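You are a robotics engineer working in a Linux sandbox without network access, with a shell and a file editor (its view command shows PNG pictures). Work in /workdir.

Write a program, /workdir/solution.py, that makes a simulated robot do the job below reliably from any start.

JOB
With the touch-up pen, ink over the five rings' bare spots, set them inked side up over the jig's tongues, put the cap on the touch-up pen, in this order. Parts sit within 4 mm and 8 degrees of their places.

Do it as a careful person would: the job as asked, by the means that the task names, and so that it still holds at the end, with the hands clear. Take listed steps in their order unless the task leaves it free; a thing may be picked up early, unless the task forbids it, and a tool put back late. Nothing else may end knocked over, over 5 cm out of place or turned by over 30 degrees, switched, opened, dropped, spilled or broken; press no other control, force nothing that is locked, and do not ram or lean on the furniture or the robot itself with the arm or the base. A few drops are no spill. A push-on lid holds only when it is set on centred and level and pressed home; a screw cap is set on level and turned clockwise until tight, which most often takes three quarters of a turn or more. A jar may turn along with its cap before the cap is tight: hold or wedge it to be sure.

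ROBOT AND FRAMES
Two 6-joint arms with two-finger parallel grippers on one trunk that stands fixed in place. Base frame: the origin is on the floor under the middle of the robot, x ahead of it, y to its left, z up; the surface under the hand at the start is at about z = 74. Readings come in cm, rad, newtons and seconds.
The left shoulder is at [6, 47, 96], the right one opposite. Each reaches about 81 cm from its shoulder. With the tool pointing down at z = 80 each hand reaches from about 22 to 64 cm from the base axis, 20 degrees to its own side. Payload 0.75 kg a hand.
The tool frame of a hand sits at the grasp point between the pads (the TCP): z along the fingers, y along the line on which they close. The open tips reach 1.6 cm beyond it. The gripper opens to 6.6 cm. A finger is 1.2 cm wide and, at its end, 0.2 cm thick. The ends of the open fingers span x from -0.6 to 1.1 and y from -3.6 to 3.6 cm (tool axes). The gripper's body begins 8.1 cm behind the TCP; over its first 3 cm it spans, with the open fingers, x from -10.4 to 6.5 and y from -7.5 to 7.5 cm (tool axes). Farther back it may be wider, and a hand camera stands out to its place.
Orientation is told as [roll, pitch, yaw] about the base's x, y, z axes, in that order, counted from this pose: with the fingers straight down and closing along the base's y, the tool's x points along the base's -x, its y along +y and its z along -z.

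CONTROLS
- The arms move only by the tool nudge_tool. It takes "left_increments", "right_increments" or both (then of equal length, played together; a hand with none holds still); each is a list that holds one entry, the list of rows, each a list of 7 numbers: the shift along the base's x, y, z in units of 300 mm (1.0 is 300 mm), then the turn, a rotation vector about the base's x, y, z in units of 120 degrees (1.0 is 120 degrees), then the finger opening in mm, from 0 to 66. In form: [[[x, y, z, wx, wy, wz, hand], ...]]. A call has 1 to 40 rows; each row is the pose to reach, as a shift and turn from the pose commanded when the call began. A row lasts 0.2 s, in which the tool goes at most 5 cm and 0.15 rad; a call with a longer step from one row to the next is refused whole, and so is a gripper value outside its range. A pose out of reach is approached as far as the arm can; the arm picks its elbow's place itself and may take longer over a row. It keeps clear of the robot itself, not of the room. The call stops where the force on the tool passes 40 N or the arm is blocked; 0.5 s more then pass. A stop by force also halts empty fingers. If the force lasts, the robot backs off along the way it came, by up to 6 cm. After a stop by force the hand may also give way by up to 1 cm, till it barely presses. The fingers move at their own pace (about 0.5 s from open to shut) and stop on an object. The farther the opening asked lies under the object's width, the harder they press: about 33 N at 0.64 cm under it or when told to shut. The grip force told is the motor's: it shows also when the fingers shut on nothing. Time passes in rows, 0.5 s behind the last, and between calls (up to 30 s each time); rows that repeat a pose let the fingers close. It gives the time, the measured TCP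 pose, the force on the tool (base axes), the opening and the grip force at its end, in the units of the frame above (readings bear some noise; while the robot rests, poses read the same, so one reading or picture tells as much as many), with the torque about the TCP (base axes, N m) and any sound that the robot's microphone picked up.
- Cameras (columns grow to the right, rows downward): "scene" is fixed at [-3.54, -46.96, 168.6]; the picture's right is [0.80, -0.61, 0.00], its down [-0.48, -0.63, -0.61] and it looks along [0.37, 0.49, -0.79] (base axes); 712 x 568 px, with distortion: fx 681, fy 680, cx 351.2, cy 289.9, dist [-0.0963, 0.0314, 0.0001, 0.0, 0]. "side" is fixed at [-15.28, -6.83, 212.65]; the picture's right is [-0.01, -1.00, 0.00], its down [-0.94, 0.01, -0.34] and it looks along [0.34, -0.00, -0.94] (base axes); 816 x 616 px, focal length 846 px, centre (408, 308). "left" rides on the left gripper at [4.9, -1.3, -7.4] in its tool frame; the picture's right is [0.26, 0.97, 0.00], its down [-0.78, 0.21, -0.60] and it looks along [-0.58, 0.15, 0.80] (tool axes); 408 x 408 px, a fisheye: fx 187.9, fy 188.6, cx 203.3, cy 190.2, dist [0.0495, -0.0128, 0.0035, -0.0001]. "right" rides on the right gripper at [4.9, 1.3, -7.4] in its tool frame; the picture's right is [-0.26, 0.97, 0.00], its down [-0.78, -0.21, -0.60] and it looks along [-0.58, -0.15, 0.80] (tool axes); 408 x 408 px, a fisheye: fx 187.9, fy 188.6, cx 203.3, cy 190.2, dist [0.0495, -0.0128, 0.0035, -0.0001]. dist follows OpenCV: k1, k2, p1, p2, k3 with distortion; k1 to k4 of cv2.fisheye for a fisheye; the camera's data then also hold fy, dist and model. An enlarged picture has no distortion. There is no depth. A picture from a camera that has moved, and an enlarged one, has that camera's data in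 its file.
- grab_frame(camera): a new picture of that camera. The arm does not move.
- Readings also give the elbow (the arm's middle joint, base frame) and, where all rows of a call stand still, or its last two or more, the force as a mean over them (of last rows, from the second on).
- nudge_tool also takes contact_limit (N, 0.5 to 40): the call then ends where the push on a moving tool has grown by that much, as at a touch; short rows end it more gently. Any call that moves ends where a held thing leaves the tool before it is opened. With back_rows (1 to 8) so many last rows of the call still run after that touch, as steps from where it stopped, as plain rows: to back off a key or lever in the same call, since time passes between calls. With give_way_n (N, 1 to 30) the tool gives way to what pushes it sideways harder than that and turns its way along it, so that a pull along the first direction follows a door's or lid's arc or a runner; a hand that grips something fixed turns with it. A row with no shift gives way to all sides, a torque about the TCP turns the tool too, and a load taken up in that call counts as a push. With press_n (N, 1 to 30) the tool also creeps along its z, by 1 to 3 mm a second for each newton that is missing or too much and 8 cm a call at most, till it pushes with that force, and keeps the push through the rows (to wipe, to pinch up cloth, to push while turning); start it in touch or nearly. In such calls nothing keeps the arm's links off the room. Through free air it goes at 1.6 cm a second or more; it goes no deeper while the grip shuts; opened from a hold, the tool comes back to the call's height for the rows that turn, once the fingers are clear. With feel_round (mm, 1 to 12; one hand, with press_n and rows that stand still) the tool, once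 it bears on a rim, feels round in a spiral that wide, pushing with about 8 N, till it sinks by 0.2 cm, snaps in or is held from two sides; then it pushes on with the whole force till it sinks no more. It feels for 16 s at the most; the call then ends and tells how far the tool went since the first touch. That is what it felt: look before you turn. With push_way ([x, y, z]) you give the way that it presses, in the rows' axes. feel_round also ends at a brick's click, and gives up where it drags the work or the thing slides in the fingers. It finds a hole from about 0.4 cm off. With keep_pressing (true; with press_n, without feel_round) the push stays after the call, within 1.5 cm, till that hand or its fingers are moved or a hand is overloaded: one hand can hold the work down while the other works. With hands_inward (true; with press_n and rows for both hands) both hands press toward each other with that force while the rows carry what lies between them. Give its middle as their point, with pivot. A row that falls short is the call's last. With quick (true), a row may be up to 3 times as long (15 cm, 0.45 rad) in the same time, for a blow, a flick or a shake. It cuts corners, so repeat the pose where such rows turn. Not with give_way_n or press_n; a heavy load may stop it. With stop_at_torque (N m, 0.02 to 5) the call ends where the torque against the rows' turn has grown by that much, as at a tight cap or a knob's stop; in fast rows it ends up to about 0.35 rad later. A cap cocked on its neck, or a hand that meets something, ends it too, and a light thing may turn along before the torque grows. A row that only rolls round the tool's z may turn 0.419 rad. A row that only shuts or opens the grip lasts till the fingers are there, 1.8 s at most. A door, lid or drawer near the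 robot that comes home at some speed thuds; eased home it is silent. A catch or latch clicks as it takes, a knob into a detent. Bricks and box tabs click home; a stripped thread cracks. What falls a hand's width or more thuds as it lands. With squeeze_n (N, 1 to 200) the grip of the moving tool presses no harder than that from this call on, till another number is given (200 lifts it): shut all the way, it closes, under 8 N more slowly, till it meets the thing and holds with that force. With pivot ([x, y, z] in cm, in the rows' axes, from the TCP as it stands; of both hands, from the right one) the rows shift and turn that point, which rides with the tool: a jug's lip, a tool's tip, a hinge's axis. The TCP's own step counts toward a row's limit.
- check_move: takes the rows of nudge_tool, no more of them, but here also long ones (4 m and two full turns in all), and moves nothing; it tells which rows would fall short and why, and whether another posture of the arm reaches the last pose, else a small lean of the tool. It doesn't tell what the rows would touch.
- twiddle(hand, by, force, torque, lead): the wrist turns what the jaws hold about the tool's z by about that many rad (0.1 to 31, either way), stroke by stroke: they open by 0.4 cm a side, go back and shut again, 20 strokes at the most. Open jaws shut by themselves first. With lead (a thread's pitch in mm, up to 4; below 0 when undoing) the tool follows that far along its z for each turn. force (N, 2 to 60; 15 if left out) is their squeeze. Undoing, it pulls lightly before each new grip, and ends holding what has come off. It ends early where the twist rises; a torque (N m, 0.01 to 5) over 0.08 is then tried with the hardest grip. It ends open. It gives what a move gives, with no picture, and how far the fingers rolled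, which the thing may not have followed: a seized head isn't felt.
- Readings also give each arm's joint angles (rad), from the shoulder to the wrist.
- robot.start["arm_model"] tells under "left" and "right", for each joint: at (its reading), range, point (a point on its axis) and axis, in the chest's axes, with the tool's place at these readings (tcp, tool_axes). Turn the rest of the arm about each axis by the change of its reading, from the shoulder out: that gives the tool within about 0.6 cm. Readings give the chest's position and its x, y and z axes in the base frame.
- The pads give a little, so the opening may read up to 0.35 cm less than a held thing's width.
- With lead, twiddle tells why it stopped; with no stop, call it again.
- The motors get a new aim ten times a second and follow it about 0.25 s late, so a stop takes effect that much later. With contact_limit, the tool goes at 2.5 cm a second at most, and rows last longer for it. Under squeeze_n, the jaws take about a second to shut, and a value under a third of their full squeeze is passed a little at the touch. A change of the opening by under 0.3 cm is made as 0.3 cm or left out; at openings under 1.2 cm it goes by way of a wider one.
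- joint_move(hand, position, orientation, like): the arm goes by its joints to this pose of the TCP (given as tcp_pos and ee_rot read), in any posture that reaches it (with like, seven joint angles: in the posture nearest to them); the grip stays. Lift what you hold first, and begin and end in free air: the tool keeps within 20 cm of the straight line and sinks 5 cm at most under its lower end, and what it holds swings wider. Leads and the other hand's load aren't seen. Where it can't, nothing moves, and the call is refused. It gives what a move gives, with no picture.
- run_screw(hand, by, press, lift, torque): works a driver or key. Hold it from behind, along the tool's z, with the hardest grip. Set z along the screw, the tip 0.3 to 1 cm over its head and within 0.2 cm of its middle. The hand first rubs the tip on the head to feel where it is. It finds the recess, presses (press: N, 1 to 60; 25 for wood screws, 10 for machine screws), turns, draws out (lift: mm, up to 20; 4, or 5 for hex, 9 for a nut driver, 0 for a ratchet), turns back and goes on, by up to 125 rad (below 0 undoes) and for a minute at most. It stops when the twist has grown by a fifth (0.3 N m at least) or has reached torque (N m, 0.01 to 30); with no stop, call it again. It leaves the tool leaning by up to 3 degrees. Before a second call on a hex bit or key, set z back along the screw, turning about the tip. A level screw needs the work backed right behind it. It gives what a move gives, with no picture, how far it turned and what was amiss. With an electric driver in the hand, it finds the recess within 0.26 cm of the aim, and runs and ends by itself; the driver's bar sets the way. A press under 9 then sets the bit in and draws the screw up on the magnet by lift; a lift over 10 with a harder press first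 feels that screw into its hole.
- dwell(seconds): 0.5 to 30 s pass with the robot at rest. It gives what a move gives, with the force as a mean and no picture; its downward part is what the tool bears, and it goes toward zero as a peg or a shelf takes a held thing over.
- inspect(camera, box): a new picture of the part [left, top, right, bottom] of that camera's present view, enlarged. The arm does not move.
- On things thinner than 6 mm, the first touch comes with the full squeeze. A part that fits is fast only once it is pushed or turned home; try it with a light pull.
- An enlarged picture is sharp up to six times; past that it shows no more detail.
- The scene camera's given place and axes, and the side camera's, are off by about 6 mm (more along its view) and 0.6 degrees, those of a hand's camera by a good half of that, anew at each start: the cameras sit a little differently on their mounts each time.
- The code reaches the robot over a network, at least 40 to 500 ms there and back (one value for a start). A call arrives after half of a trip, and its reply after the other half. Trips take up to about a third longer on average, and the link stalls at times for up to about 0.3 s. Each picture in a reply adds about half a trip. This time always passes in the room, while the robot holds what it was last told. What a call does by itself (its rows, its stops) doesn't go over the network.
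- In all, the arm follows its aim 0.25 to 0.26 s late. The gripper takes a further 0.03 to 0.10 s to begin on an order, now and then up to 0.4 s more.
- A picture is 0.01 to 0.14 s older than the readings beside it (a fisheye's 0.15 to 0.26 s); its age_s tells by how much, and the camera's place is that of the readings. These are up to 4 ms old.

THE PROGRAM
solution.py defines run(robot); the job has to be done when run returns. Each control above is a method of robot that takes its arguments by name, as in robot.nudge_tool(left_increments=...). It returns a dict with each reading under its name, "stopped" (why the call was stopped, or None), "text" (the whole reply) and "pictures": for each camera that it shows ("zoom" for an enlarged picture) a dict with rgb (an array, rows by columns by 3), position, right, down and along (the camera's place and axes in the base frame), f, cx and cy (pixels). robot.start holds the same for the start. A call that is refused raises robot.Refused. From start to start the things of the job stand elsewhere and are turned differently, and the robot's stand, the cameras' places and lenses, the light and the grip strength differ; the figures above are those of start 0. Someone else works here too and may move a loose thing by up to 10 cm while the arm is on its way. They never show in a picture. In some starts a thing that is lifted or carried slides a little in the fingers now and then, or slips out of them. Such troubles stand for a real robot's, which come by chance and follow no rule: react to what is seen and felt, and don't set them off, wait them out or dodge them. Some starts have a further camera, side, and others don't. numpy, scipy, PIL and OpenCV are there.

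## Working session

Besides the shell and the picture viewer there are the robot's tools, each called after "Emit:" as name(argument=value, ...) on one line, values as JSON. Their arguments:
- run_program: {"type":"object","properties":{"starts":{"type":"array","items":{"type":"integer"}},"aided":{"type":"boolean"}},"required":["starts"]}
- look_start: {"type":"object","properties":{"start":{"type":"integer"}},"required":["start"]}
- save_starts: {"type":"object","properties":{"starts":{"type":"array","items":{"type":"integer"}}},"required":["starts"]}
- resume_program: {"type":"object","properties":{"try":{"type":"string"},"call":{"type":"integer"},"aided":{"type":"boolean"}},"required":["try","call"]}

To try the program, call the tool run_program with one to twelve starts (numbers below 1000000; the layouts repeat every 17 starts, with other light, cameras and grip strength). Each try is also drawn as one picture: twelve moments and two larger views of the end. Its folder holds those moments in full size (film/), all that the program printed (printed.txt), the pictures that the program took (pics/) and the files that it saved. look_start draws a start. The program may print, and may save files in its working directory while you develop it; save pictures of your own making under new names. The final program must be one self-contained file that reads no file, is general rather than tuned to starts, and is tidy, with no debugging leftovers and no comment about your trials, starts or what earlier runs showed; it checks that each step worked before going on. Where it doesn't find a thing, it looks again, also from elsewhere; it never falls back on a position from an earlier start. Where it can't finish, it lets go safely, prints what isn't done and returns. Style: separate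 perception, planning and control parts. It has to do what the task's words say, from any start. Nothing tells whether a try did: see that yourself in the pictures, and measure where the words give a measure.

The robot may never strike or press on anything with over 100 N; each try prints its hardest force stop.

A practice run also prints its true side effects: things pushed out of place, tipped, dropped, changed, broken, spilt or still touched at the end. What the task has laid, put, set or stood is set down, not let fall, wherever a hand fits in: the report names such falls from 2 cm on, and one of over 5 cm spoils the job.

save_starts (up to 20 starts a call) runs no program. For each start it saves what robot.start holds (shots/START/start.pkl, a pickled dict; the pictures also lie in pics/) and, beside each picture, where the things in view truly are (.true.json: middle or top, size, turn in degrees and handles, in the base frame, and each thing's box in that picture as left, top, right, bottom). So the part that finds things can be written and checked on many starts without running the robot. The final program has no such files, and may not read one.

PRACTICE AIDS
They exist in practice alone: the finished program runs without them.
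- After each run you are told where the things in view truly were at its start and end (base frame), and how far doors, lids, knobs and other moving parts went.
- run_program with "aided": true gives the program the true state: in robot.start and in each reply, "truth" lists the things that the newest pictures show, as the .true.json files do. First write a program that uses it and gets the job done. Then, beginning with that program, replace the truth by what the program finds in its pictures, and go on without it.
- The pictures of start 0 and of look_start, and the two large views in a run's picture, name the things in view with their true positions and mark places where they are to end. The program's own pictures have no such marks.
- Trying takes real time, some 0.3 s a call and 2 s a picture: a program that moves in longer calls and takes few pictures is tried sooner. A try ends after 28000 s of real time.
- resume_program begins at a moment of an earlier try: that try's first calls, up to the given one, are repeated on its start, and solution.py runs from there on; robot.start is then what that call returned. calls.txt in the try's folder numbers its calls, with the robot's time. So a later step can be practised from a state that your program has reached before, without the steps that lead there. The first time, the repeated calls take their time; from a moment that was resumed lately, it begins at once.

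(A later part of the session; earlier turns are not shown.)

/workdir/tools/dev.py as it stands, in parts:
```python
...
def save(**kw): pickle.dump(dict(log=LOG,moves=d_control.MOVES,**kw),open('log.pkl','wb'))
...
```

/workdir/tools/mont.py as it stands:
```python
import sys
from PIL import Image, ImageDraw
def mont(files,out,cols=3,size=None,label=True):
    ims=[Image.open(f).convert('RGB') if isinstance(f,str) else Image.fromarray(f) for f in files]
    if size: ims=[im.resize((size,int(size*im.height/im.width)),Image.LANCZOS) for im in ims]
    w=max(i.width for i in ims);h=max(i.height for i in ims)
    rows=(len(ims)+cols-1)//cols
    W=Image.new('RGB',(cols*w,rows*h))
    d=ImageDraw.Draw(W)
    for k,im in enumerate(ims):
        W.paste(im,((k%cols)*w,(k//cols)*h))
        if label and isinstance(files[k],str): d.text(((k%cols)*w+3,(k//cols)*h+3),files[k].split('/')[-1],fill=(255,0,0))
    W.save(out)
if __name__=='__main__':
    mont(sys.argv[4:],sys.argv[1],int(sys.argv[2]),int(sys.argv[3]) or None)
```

View /workdir/runs/064_start101/film.png

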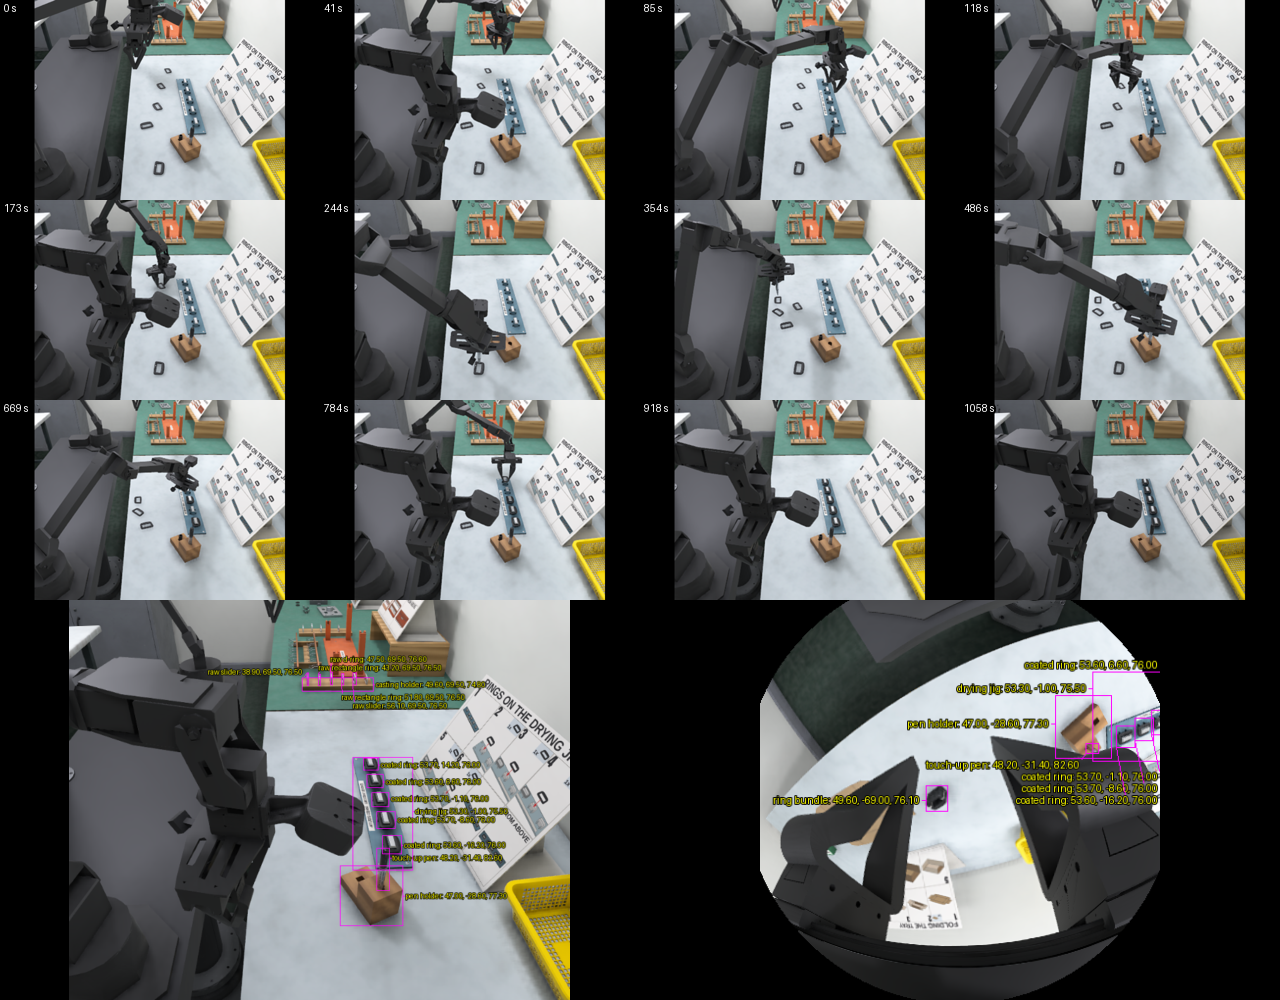

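```bash
cd /workdir; ls runs/064_start101 | grep -v pkl; ls runs/064_start101/pics | wc -l; cat tools/dev.py | head -150
```

```text
calls.txt
film
film.png
m.png
notes.txt
pics
printed.txt
solution.py
330
"""dev helpers on top of src"""
import sys,pickle; sys.path[:0]=['/workdir/src','/workdir/tools']
from e_job import *
import d_control
from PIL import Image
np.set_printoptions(precision=2,suppress=True,linewidth=170)
D=np.radians
LOG=[]
def keep(v,tag,**kw):
    LOG.append(dict(tag=tag,view=pack(v),**kw)); return v
def pack(v):
    d=dict(v.__dict__); d['rgb']=v.rgb.astype(np.uint8); d.pop('grey'); return d
def unpack(d):
    v=View.__new__(View); v.__dict__.update(d); v.__dict__.pop('eye',None); v.mount=inverse(v.tool)@v.camera; v.rgb=d['rgb'].astype(np.float32); v.grey=v.rgb.mean(2); return v
def save(**kw): pickle.dump(dict(log=LOG,moves=d_control.MOVES,**kw),open('log.pkl','wb'))
def load(run):
    d=pickle.load(open(f'/workdir/runs/{run}/log.pkl','rb'))
    for e in d['log']: e['view']=unpack(e['view'])
    return d
def truth(r,name): return [t for t in r['truth'] if t['name']==name]
def draw(v,pts=None,scale=1.5,gamma=1,pts2=None,mask=False,text=None):
    im=np.clip(255*(v.rgb/255)**gamma,0,255).astype(np.uint8)
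    if mask: im[v.clear==0]=im[v.clear==0]*[1,.5,.5]+[0,0,60]
    im=cv2.resize(im,None,fx=scale,fy=scale,interpolation=cv2.INTER_CUBIC)
    for P,c in((pts,(255,0,0)),(pts2,(0,255,0))):
        if P is not None and len(P):
            for u in np.clip(v.project(np.atleast_2d(P)),-999,999): cv2.circle(im,(int(u[0]*scale*16-8),int(u[1]*scale*16-8)),14,c,-1,cv2.LINE_AA,4)
    if text: cv2.putText(im,text,(4,14),0,.45,(255,0,255),1,cv2.LINE_AA)
    return im
def cube(c,h): return np.array(c)+np.array(list(itertools.product((-1,1),repeat=3)))*h
def aim_cam(arm,eye,yaw,tilt):
    T=pose((0,0,0),tool_axes(yaw,tilt)); return shifted(T,np.array(eye)-(T@arm.model.mount)[:3,3])
def calibrate(arm,jig):
    s=1 if arm.hand=='left' else -1
    for yaw,tilt,back,h,dy in ((20,10,16,28,4),(55,20,16,26,8),(-10,20,16,24,10),(10,35,14,20,6),(35,5,8,26,10),(85,12,8,25,12),(-30,10,10,28,14),(45,35,12,17,0),(20,15,10,18,12),(60,25,14,20,-4)):
        yaw=-s*D(yaw); c=jig[:3,3]+[0,s*dy,0]
        for k in range(14):
            T=aim_cam(arm,c-np.array([np.cos(yaw),np.sin(yaw),0])*back+[-k*.5,s*k*1.5,h],yaw,D(tilt)); q=arm.model.solve(T)
            if q is not None and q[2]>.55 and q[4]>.35 and T[0,3]<jig[0,3]+2: break
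        else: print('no view'); continue
        arm.glide([q],hold=1); v=keep(arm.look(),'cal',hand=arm.hand)
        first=len(arm.model.sightings)<3
        f=Jig.fit(v,jig,np.r_[[3]*3,[.1]*3] if first else np.r_[[.4]*3,[.015]*3],(20,14,10,6,4,2.5,2) if first else (8,4,2.5,2))
        if f.score>.7: arm.model.learn_jig(arm.q,f.pose,f.covariance)
def dump_arms(*arms,name='arms.pkl',**kw):
    out=[]
    for a in arms: d=dict(a.__dict__); d.pop('robot'); d.pop('reply',None); out.append(d)
    pickle.dump((out,kw),open(name,'wb'))
def load_arms(robot,run):
    out,kw=pickle.load(open(f'/workdir/runs/{run}/arms.pkl','rb')); A=[]
    for d in out: a=Arm.__new__(Arm); a.__dict__.update(d); a.robot=robot; A.append(a)
    return A,kw
def triangulate(obs):
    A=np.zeros((3,3));b=np.zeros(3)
    for v,uv in obs:
        r=v.rays(np.array(uv,float)); M=np.eye(3)-np.outer(r,r); A+=M; b+=M@v.eye
    X=np.linalg.solve(A,b); return X,[np.round(v.project(X)-uv,1) for v,uv in obs]

import traceback,time,builtins
NOTES=[]
def note(*a):
    open('notes.txt','a').write(' '.join(str(x) for x in a)+'\n')
_look=Arm.look
def look(self,*a,**k):
    v=_look(self,*a,**k); f=sys._getframe(1); names=[]
    while f and len(names)<3: names.append(f.f_code.co_name); f=f.f_back
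    keep(v,'/'.join(names[::-1]),hand=self.hand,truth=self.last_truth,t=self.reply.get('time_s')); return v
Arm.look=look
def dump_job(job,name='job.pkl'):
    rs=[(a.robot,a.reply) for a in job.arms]
    for a in job.arms: a.robot=None; a.reply={}
    pickle.dump(job,open(name,'wb'))
    for a,r in zip(job.arms,rs): a.robot,a.reply=r
def load_job(robot,run,name='job.pkl'):
    job=pickle.load(open(f'/workdir/runs/{run}/{name}','rb'))
    for a in job.arms:
        a.robot=robot; a.pictured=None; a.heard=''
        if a.lag_error.ndim==2: a.lag_error=a.lag_error.mean(0)
    if 'pen_stands' in job.room.__dict__:
        job.room.pen_foot=Holder.HOLE; job.pen=PenWork(job.room,job.lookout,job.arms[1])
    for a in job.arms: a.reply={}
    for r in job.room.rings:
        if r.__dict__.pop('seated',False): r.seated_looks=1
    return job
def ring_truth(ts): return [flat_pose(*t['centre'][:2],D(t['yaw']+90))@pose((-.2,0,0)) for t in ts if t['name']=='coated ring']

from mont import mont
IMS=[]
def trace(self,v,ring,area):
    g=np.stack(np.meshgrid(np.linspace(-.5,.5,80),np.linspace(.5,-.5,80),[0]),-1)[:,:,0]+ring.spot
    im=np.clip(v.warp(v.rgb,apply(ring.pose,g))*1.3,0,255).astype(np.uint8)
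    cv2.putText(im,'%d %.1f'%(ring.tongue,100*area),(2,10),0,.35,(255,0,255),1,cv2.LINE_AA); IMS.append(im)
    note('ring',ring.tongue,'area %.2f'%(100*area),'t',self.arm.reply['time_s'])
PenWork.trace=trace
class Counted:
    n=0
    def __init__(s,r): s.r=r; s.start=r.start; s.Refused=r.Refused
    def __getattr__(s,name):
        f=getattr(s.r,name)
        def g(**k):
            out=f(**k); Counted.n+=1; return out
        return g
def runner(go):
    def run(robot):
        try: go(Counted(robot))
        finally:
            save(start=robot.start)
            if IMS: mont(IMS,'m.png',12)
    return run

JOBS=[]
def log(self,step):
    arm=max(self.arms,key=lambda a:a.reply.get('time_s',0))
    note('STEP',step[0].__name__,*[r.tongue for r in step[1:]],'t',arm.reply.get('time_s'),'look',len(LOG),'call',Counted.n)
    if step[0].__name__!='survey': dump_job(self,'job%d.pkl'%Counted.n)
    JOBS[:]=[self]
    if step[0].__name__!='survey' and not os.path.exists('survey.pkl'): dump_job(self,'survey.pkl')
import os
Job.log=log

def crop(v,P,pts=None,pts2=None,size=300,text='',corners=None,wide=.65,gamma=.7):
    u=v.project(apply(P,Ring.CORNERS if corners is None else corners)); c=u.mean(0); h=np.ptp(u,axis=0).max()*wide
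    s=size/(2*h); im=draw(v,pts,scale=s,gamma=gamma,pts2=pts2); im=np.pad(im,((size,size),(size,size),(0,0)))
    x,y=(c*s).astype(int)+size; im=im[y-size//2:y+size//2,x-size//2:x+size//2].copy(); cv2.putText(im,text,(4,14),0,.45,(255,0,255),1,cv2.LINE_AA); return im
def opts(v,P): return apply(P,Ring.outline(apply(inverse(P),v.eye),2).points)
def jobat(run,n): return pickle.load(open(f'/workdir/runs/{run}/job{n}.pkl','rb'))
```

```bash
cd /workdir; sed -n 296,602p src/e_job.py
```

```text
        The picture that it gives leaves the pen out. Given kinds, it tells which of them is held.
        """
        arm, kinds = self.arm, kinds or [self.kind]
        front = apply(arm.tool @ self.grip @ pose(self.kind.END), box_corners((-0.7, -0.7, -0.3), (0.7, 0.7, 5.0)))
        view = seen = arm.look(np.r_[front, np.reshape(points, (-1, 3))], 3)
        fit = max((kind.track(view, self.grip) for kind in kinds), key=lambda fit: fit.score)
        if fit.score < 0.62:
            wide = arm.look(apply(arm.tool @ self.grip, box_corners((-3, -1, -3.5), (3, 1, 7))))
            for found in [kind.detect_held(wide, self.grip) for kind in kinds]:
                if found.score > fit.score:
                    fit, seen = found, wide
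        note('  pen %.2f lean %.1f'%(fit.score,np.degrees(Pen.lean(fit.pose))),np.round(apply(inverse(fit.pose),(0,0,0)),2),'w',arm.width)  # DEV
        if fit.score < 0.5:
            raise Trouble("the pen is not seen in the fingers")
        self.hold(fit.pose)
        if len(kinds) > 1:
            self.kind = CappedPen if Pen.wears_cap(seen, fit.pose) else Pen
        return view.without(apply(view.tool @ self.grip, self.kind.CORNERS))

    def sight_holder(self):
        """Correct the holder's place by a picture, which it gives; Trouble if it has been moved."""
        room, arm = self.room, self.arm
        view = arm.look(apply(room.holder, 1.1 * Holder.CORNERS))
        if self.grip is not None:
            view = view.without(apply(arm.tool @ self.grip, Pen.HULL))
        fits = [Holder.fit(view, levelled(room.holder), slack) for slack in (0.3, 0.7, 1.4)]
        fit = max(fits, key=lambda fit: fit.score)
        note('  holder %.2f %d'%(fit.score,fit.count),np.round(10*difference(fit.pose,room.holder),1))  # DEV
        if fit.score < 0.6 or fit.count < 35:
            self.lookout.find_holder_again(arm)
            raise Trouble("the pen holder had moved")
        room.holder = fit.pose
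        return view

    def upright(self, point, grip=None):
        """The tool pose that stands the nib's end on a point of the holder's frame."""
        holder = self.room.holder
        grip = self.drawn_near(self.kind.NEARER) if grip is None else grip
        return pen_pose(apply(holder, point), grip, yaw_of(holder) + self.heading)

    def drawn_near(self, length):
        """The grip, with the pen's front moved along the camera's line of sight."""
        return shifted(self.grip, length * unit(self.arm.model.mount[:3, 3] - self.grip[:3, 3]))

    def plan_heading(self, grip, feet, liked=None):
        _, self.heading = self.arm.planner.pen_heading(grip, feet, liked)
        if self.heading is None:
            raise Trouble("the pen holder is out of reach")

    def take(self, leans, feet):
        """Draw the pen out of the holder, with the fingers at one of these slants to it."""
        arm, room, foot = self.lookout.use(self.arm), self.room, self.room.pen_foot
        feet = [foot, *feet]
        grips = [Pen.in_fingers(np.radians(lean), PEN_SLIDE, 0.15 * (lean > 25)) for lean in leans]
        grip = min(grips, key=lambda g: arm.planner.pen_heading(g, feet)[0] + 8 * abs(Pen.lean(g) - Pen.lean(grips[0])))
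        self.plan_heading(grip, feet)
        arm.opening = 44.0
        arm.travel(self.upright(foot, grip) @ pose((0, 0, -8)))
        self.sight_holder()
        arm.line(self.upright(foot, grip) @ pose((0, 0, -0.5)))
        self.sight_holder()
        arm.settle(self.upright(foot, grip), 0.1, height=0.25, twist=0.05)
        arm.grip(0, 5)
        if not 0.7 < arm.width < 1.6:
            self.lost_at = room.holder
            self.let_go()
            raise Trouble("the fingers did not get the pen")
        room.pen_foot, self.first_grip, self.nearer, self.put_backs = None, grip, 0.0, 0
        self.hold(grip)
        arm.line(raised(arm.tool, 8.0), 0.9)
        self.look(kinds=[Pen, CappedPen] if foot[0] < 0 else ())

    def take_to_ink(self):
        self.take((30,), [Holder.HOLE])

    def take_to_cap(self):
        self.take((12, 20, 30), [Holder.HOLE, self.CAP_HOME])

    def let_go(self):
        self.arm.grip(44)
        self.hold(None)
        self.arm.line(self.arm.tool @ pose((0, 0, -8)))

    @property
    def end(self):
        return apply(self.grip, self.kind.END)

    def aim_at(self, mouth):
        """Bring the pen's lower end just over a point of the holder's frame."""
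        arm = self.lookout.use(self.arm)
        mouth = mouth - self.kind.END
        arm.travel(self.upright(mouth + 2.0 * UP))
        for height in (0.8, 0.4):
            self.look()
            self.sight_holder()
            arm.line(self.upright(mouth + height * UP))
        arm.settle(self.upright(mouth + 0.3 * UP), 0.08, self.end, 0.2, 0.03)

    def put_back(self):
        """Stand the pen in its hole. A capped one keeps its heading, so that the cap's clip finds its
        slot; if that does not help, it goes into the cap's socket."""
        room = self.room
        self.put_backs += 1
        well, rim = (Holder.SOCKET, Holder.LOW) if self.capped and self.put_backs > 2 else (Holder.HOLE, Holder.HIGH)
        foot = well - self.kind.END
        if self.heading is None:
            self.plan_heading(self.grip, [foot + UP])
        tips = apply(inverse(room.holder) @ self.upright(foot), finger_points(4.4))[:, 2].min()
        short = max(rim + 0.5 - tips, 0) * UP
        note('  put_back foot',foot,short)  # DEV
        if self.kind is Pen:
            self.plan_heading(self.grip, [foot + short], self.heading)
        self.aim_at(np.r_[well[:2], rim])
        slack = min(1.2, (rim - well[2]) / 3)
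        if not self.arm.insert(self.upright(foot + short), apply(self.grip, self.kind.WIDEST), slack):
            raise Trouble("the pen did not go into its hole")
        room.pen_foot, self.lost_at = foot, room.holder
        self.let_go()
        if not Holder.holds(self.sight_holder(), room.holder, foot):
            raise Trouble("the pen does not stand in its holder")
        self.lost_at = None

    def cap(self):
        """Push the pen into the cap, which stands open end up in its socket, till it snaps home."""
        arm = self.arm
        if self.kind is Pen:
            self.plan_heading(self.grip, [Holder.HOLE, self.CAP_HOME], self.heading)
        self.aim_at(Holder.SOCKET + (Holder.CAP_LENGTH if self.kind is Pen else Holder.LOW - Holder.SOCKET[2]) * UP)
        arm.heard = ""
        if not arm.insert(self.upright(self.CAP_HOME), self.end, 0.6):
            raise Trouble("the pen did not go into its cap")
        tool = arm.tool
        arm.press(24)
        self.presses += 1
        if "snap" in arm.heard:
            self.kind, self.capped = CappedPen, True
        arm.line(raised(tool, 7.0), 0.9)
        self.look(kinds=[Pen, CappedPen])
        self.capped = self.kind is CappedPen and (self.capped or self.presses > 1)
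        if not self.capped:
            raise Trouble("the cap did not snap home")

    def find_again(self):
        """Find a pen that has left the fingers: standing in the holder, or lying on the table."""
        room = self.room
        self.arm.opening, room.pen_place = 44.0, None
        self.searches += 1
        if self.searches % 2 and distance(self.lost_at, room.holder) < 8:
            self.lookout.close_view(self.arm, room.holder, Holder.CORNERS, 30, 0.5)
            view = self.sight_holder()
            feet = [foot for foot in (Holder.HOLE - self.kind.END, self.CAP_HOME)
                    if Holder.holds(view, room.holder, foot)]
            room.pen_foot = feet[0] if feet else None
            if feet:
                self.lost_at = None
                return
        if not self.capped:
            self.lookout.find_pen(self.arm, self.lost_at)
        self.lost_at = None

    def take_up(self):
        """Take the pen off the table, to put it back or first to lay it where it is better reached."""
        arm, room = self.lookout.use(self.arm), self.room
        self.lost_at, plan = room.pen_place, plan_rescue(room, arm.planner)
        if plan is None:
            raise Trouble("the pen lies out of reach")
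        grip, place = plan
        note('  rescue',np.degrees(Pen.lean(grip)),apply(inverse(grip),(0,0,0)),None if place is None else place[:3,2:].T)  # DEV
        arm.opening = 30.0
        arm.travel(raised(room.pen_place @ inverse(grip), 3.0))
        arm.line(raised(room.pen_place @ inverse(grip), 1.6))
        arm.pinch(room.pen_place @ inverse(grip), 2 * Pen.RADIUS - 0.1)
        room.pen_place = self.lost_at = self.heading = None
        self.first_grip, self.put_backs = PEN_GRIP, 0
        self.hold(grip)
        arm.line(raised(arm.tool, 2.5), 0.9)
        if place is not None:
            self.lay_down(place)

    def lay_down(self, place):
        arm = self.arm
        tool = place @ inverse(self.grip)
        arm.travel(raised(tool, 2.5))
        arm.line(raised(tool, 0.8))
        arm.lower(Fingers.TIPS, apply(tool, Fingers.TIPS) - 0.6 * UP, 2.0, 0.15)
        arm.ease()
        self.lost_at = place
        arm.grip(22)
        self.hold(None)
        arm.line(raised(arm.tool, 3.5), 0.9)

    def give_up(self):
        """Lay the held pen on the table, as flat as its grip allows."""
        for slope in np.radians([0, 15, 30, 45, 60]):
            for place in pen_places(self.room, self.arm.tool, slope):
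                if self.arm.planner.pen_at(place, self.grip, True) < DETOUR:
                    return self.lay_down(place)

    @property
    def nib(self):
        """The nib's middle in the tool frame; the touches tell how much nearer it is than it looks."""
        return apply(self.drawn_near(self.nearer), Pen.NIB)

    def nib_to(self, point):
        """The present tool pose, shifted so that the nib's end is at a point."""
        return shifted(self.arm.tool, point + Pen.BALL * UP - apply(self.arm.tool, self.nib))

    def sight_ring(self, ring, slack=0.4):
        """Correct a ring's place by a picture, which it gives; Trouble if the ring is not there."""
        view = self.look(apply(ring.pose, 1.1 * Ring.CORNERS))
        fit = Ring.track(view, levelled(ring.pose), slack)
        if fit.score < 0.8:
            fit = Ring.track(view, levelled(ring.pose), slack, 0.1)
        if fit.score < 0.7 or fit.count < 30:
            ring.lost = True
            raise Trouble("a ring is not where it was")
        ring.pose = fit.pose
        return view

    def nib_over(self, ring):
        """The nib's height over a ring's top."""
        return apply(inverse(ring.pose) @ self.arm.tool, self.nib)[2] - Ring.THICK - Pen.BALL

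    def bare_rest(self, ring, dried):
        """Lift the nib off a ring and give the points of its spot that are still bare, and their area.

        Wet ink can glare like metal, so it may be left to dry first.
        """
        arm = self.arm
        if self.nib_over(ring) < 0.5:
            arm.line(raised(arm.tool, 0.8))
        if dried:
            arm.wait(30)
        for ahead in (0.5, 1.0, 1.6):
            outward = unit(-arm.tool[:3, 0] * (1, 1, 0))
            arm.line(self.nib_to(apply(ring.pose, ring.spot) + 1.5 * UP + ahead * outward))
            view = self.sight_ring(ring)
            if view.shows(apply(ring.pose, ring.spot + box_corners((-0.25, -0.25, 0), (0.25, 0.25, 0)))).all():
                self.trace(view, ring, Ring.still_bare(view, ring.pose, ring.spot)[1])  # DEV
                return Ring.still_bare(view, ring.pose, ring.spot)
        raise Trouble("the pen hides the bare spot")

    def draw(self, ring, patch):
        """One light stroke over a bare patch, given in the ring's frame."""
        arm = self.arm
        start, end = stroke_over(patch, ring.pose[:3, :3].T @ arm.tool[:3, 2])
        arm.line(self.nib_to(apply(ring.pose, start) + 0.7 * UP))
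        self.sight_ring(ring)
        arm.settle(self.nib_to(apply(ring.pose, start) + 0.4 * UP), 0.1, self.nib, 0.2, np.inf, 6)
        for firm in (1.5, 1.5, 2.5):
            arm.lower(self.nib, apply(ring.pose, start) + (Pen.BALL - 0.3) * UP, firm, 0.08)
            self.sight_ring(ring)
            note('   touch',np.round(10*(apply(arm.tool,self.nib)-Pen.BALL*UP-apply(ring.pose,start)),1),'F',arm.force[2],'nearer %.2f'%self.nearer)  # DEV
            if self.nib_over(ring) < 0.16:
                break
        self.nearer = np.clip(self.nearer - 0.8 * self.nib_over(ring), -0.4, 0.4)
        heavy = arm.force[2] + 3.5
        for _ in range(5):
            miss = (apply(ring.pose, end) - apply(arm.tool, self.nib)) * (1, 1, 0)
            if np.linalg.norm(miss) < 0.06 or arm.force[2] > heavy:
                break
            arm.inch(self.nib, unit(miss) * min(np.linalg.norm(miss), 0.13))

    def ink(self, ring):
        """Stroke over a ring's spot until a picture shows no bare metal there."""
        arm = self.lookout.use(self.arm)
        _, tool = arm.planner.nib_on(ring.pose, self.grip)
        if tool is None:
            ring.staged, ring.awkward = False, True
            raise Trouble("the pen does not reach a ring")
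        arm.travel(raised(tool, 2.5))
        self.sight_ring(ring, 0.6)
        for strokes in range(10):
            patch, area = self.bare_rest(ring, strokes in (3, 6, 9))
            clean = area < 0.002 + 0.0007 * strokes + 0.002 * ring.clean_looks
            ring.clean_looks = ring.clean_looks + 1 if clean else 0
            if clean or self.askew:
                arm.line(raised(arm.tool, 2.0))
                return
            self.draw(ring, patch)
        raise Trouble("a spot stays bare")


class RingWork:
    """Picking rings up and setting them down, with either arm."""

    def __init__(self, room, lookout):
        self.room, self.lookout = room, lookout
        self.arm = self.ring = self.grip = self.first_grip = self.place = self.taken_at = None
        self.tries = 0

    def hold(self, grip):
        self.grip, self.arm.load = grip, None if grip is None else ring_points(grip)

    def check_hold(self):
        """Forget a ring that has left the fingers."""
        if self.grip is not None:
            self.arm.grip(0)
            if self.arm.width < 2.0:
                self.forget(TABLE)
                self.ring.lost = self.ring.tumbled = True

    def forget(self, height):
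        below = self.arm.tool @ self.grip
        self.ring.pose, self.ring.perched = flat_pose(*below[:2, 3], yaw_of(below), height), False
        self.hold(None)
```

```bash
cd /workdir; python - <<'E'
from PIL import Image
ims=[Image.open(f'runs/064_start{s}/m.png') for s in (100,101,102,103,107,109)]
W=max(i.width for i in ims); H=sum(i.height+6 for i in ims)
o=Image.new('RGB',(W,H),(255,255,255)); y=0
for i in ims: o.paste(i,(0,y)); y+=i.height+6
o.save('/tmp/m.png'); print(o.size)
E
```

```text
(960, 996)
```

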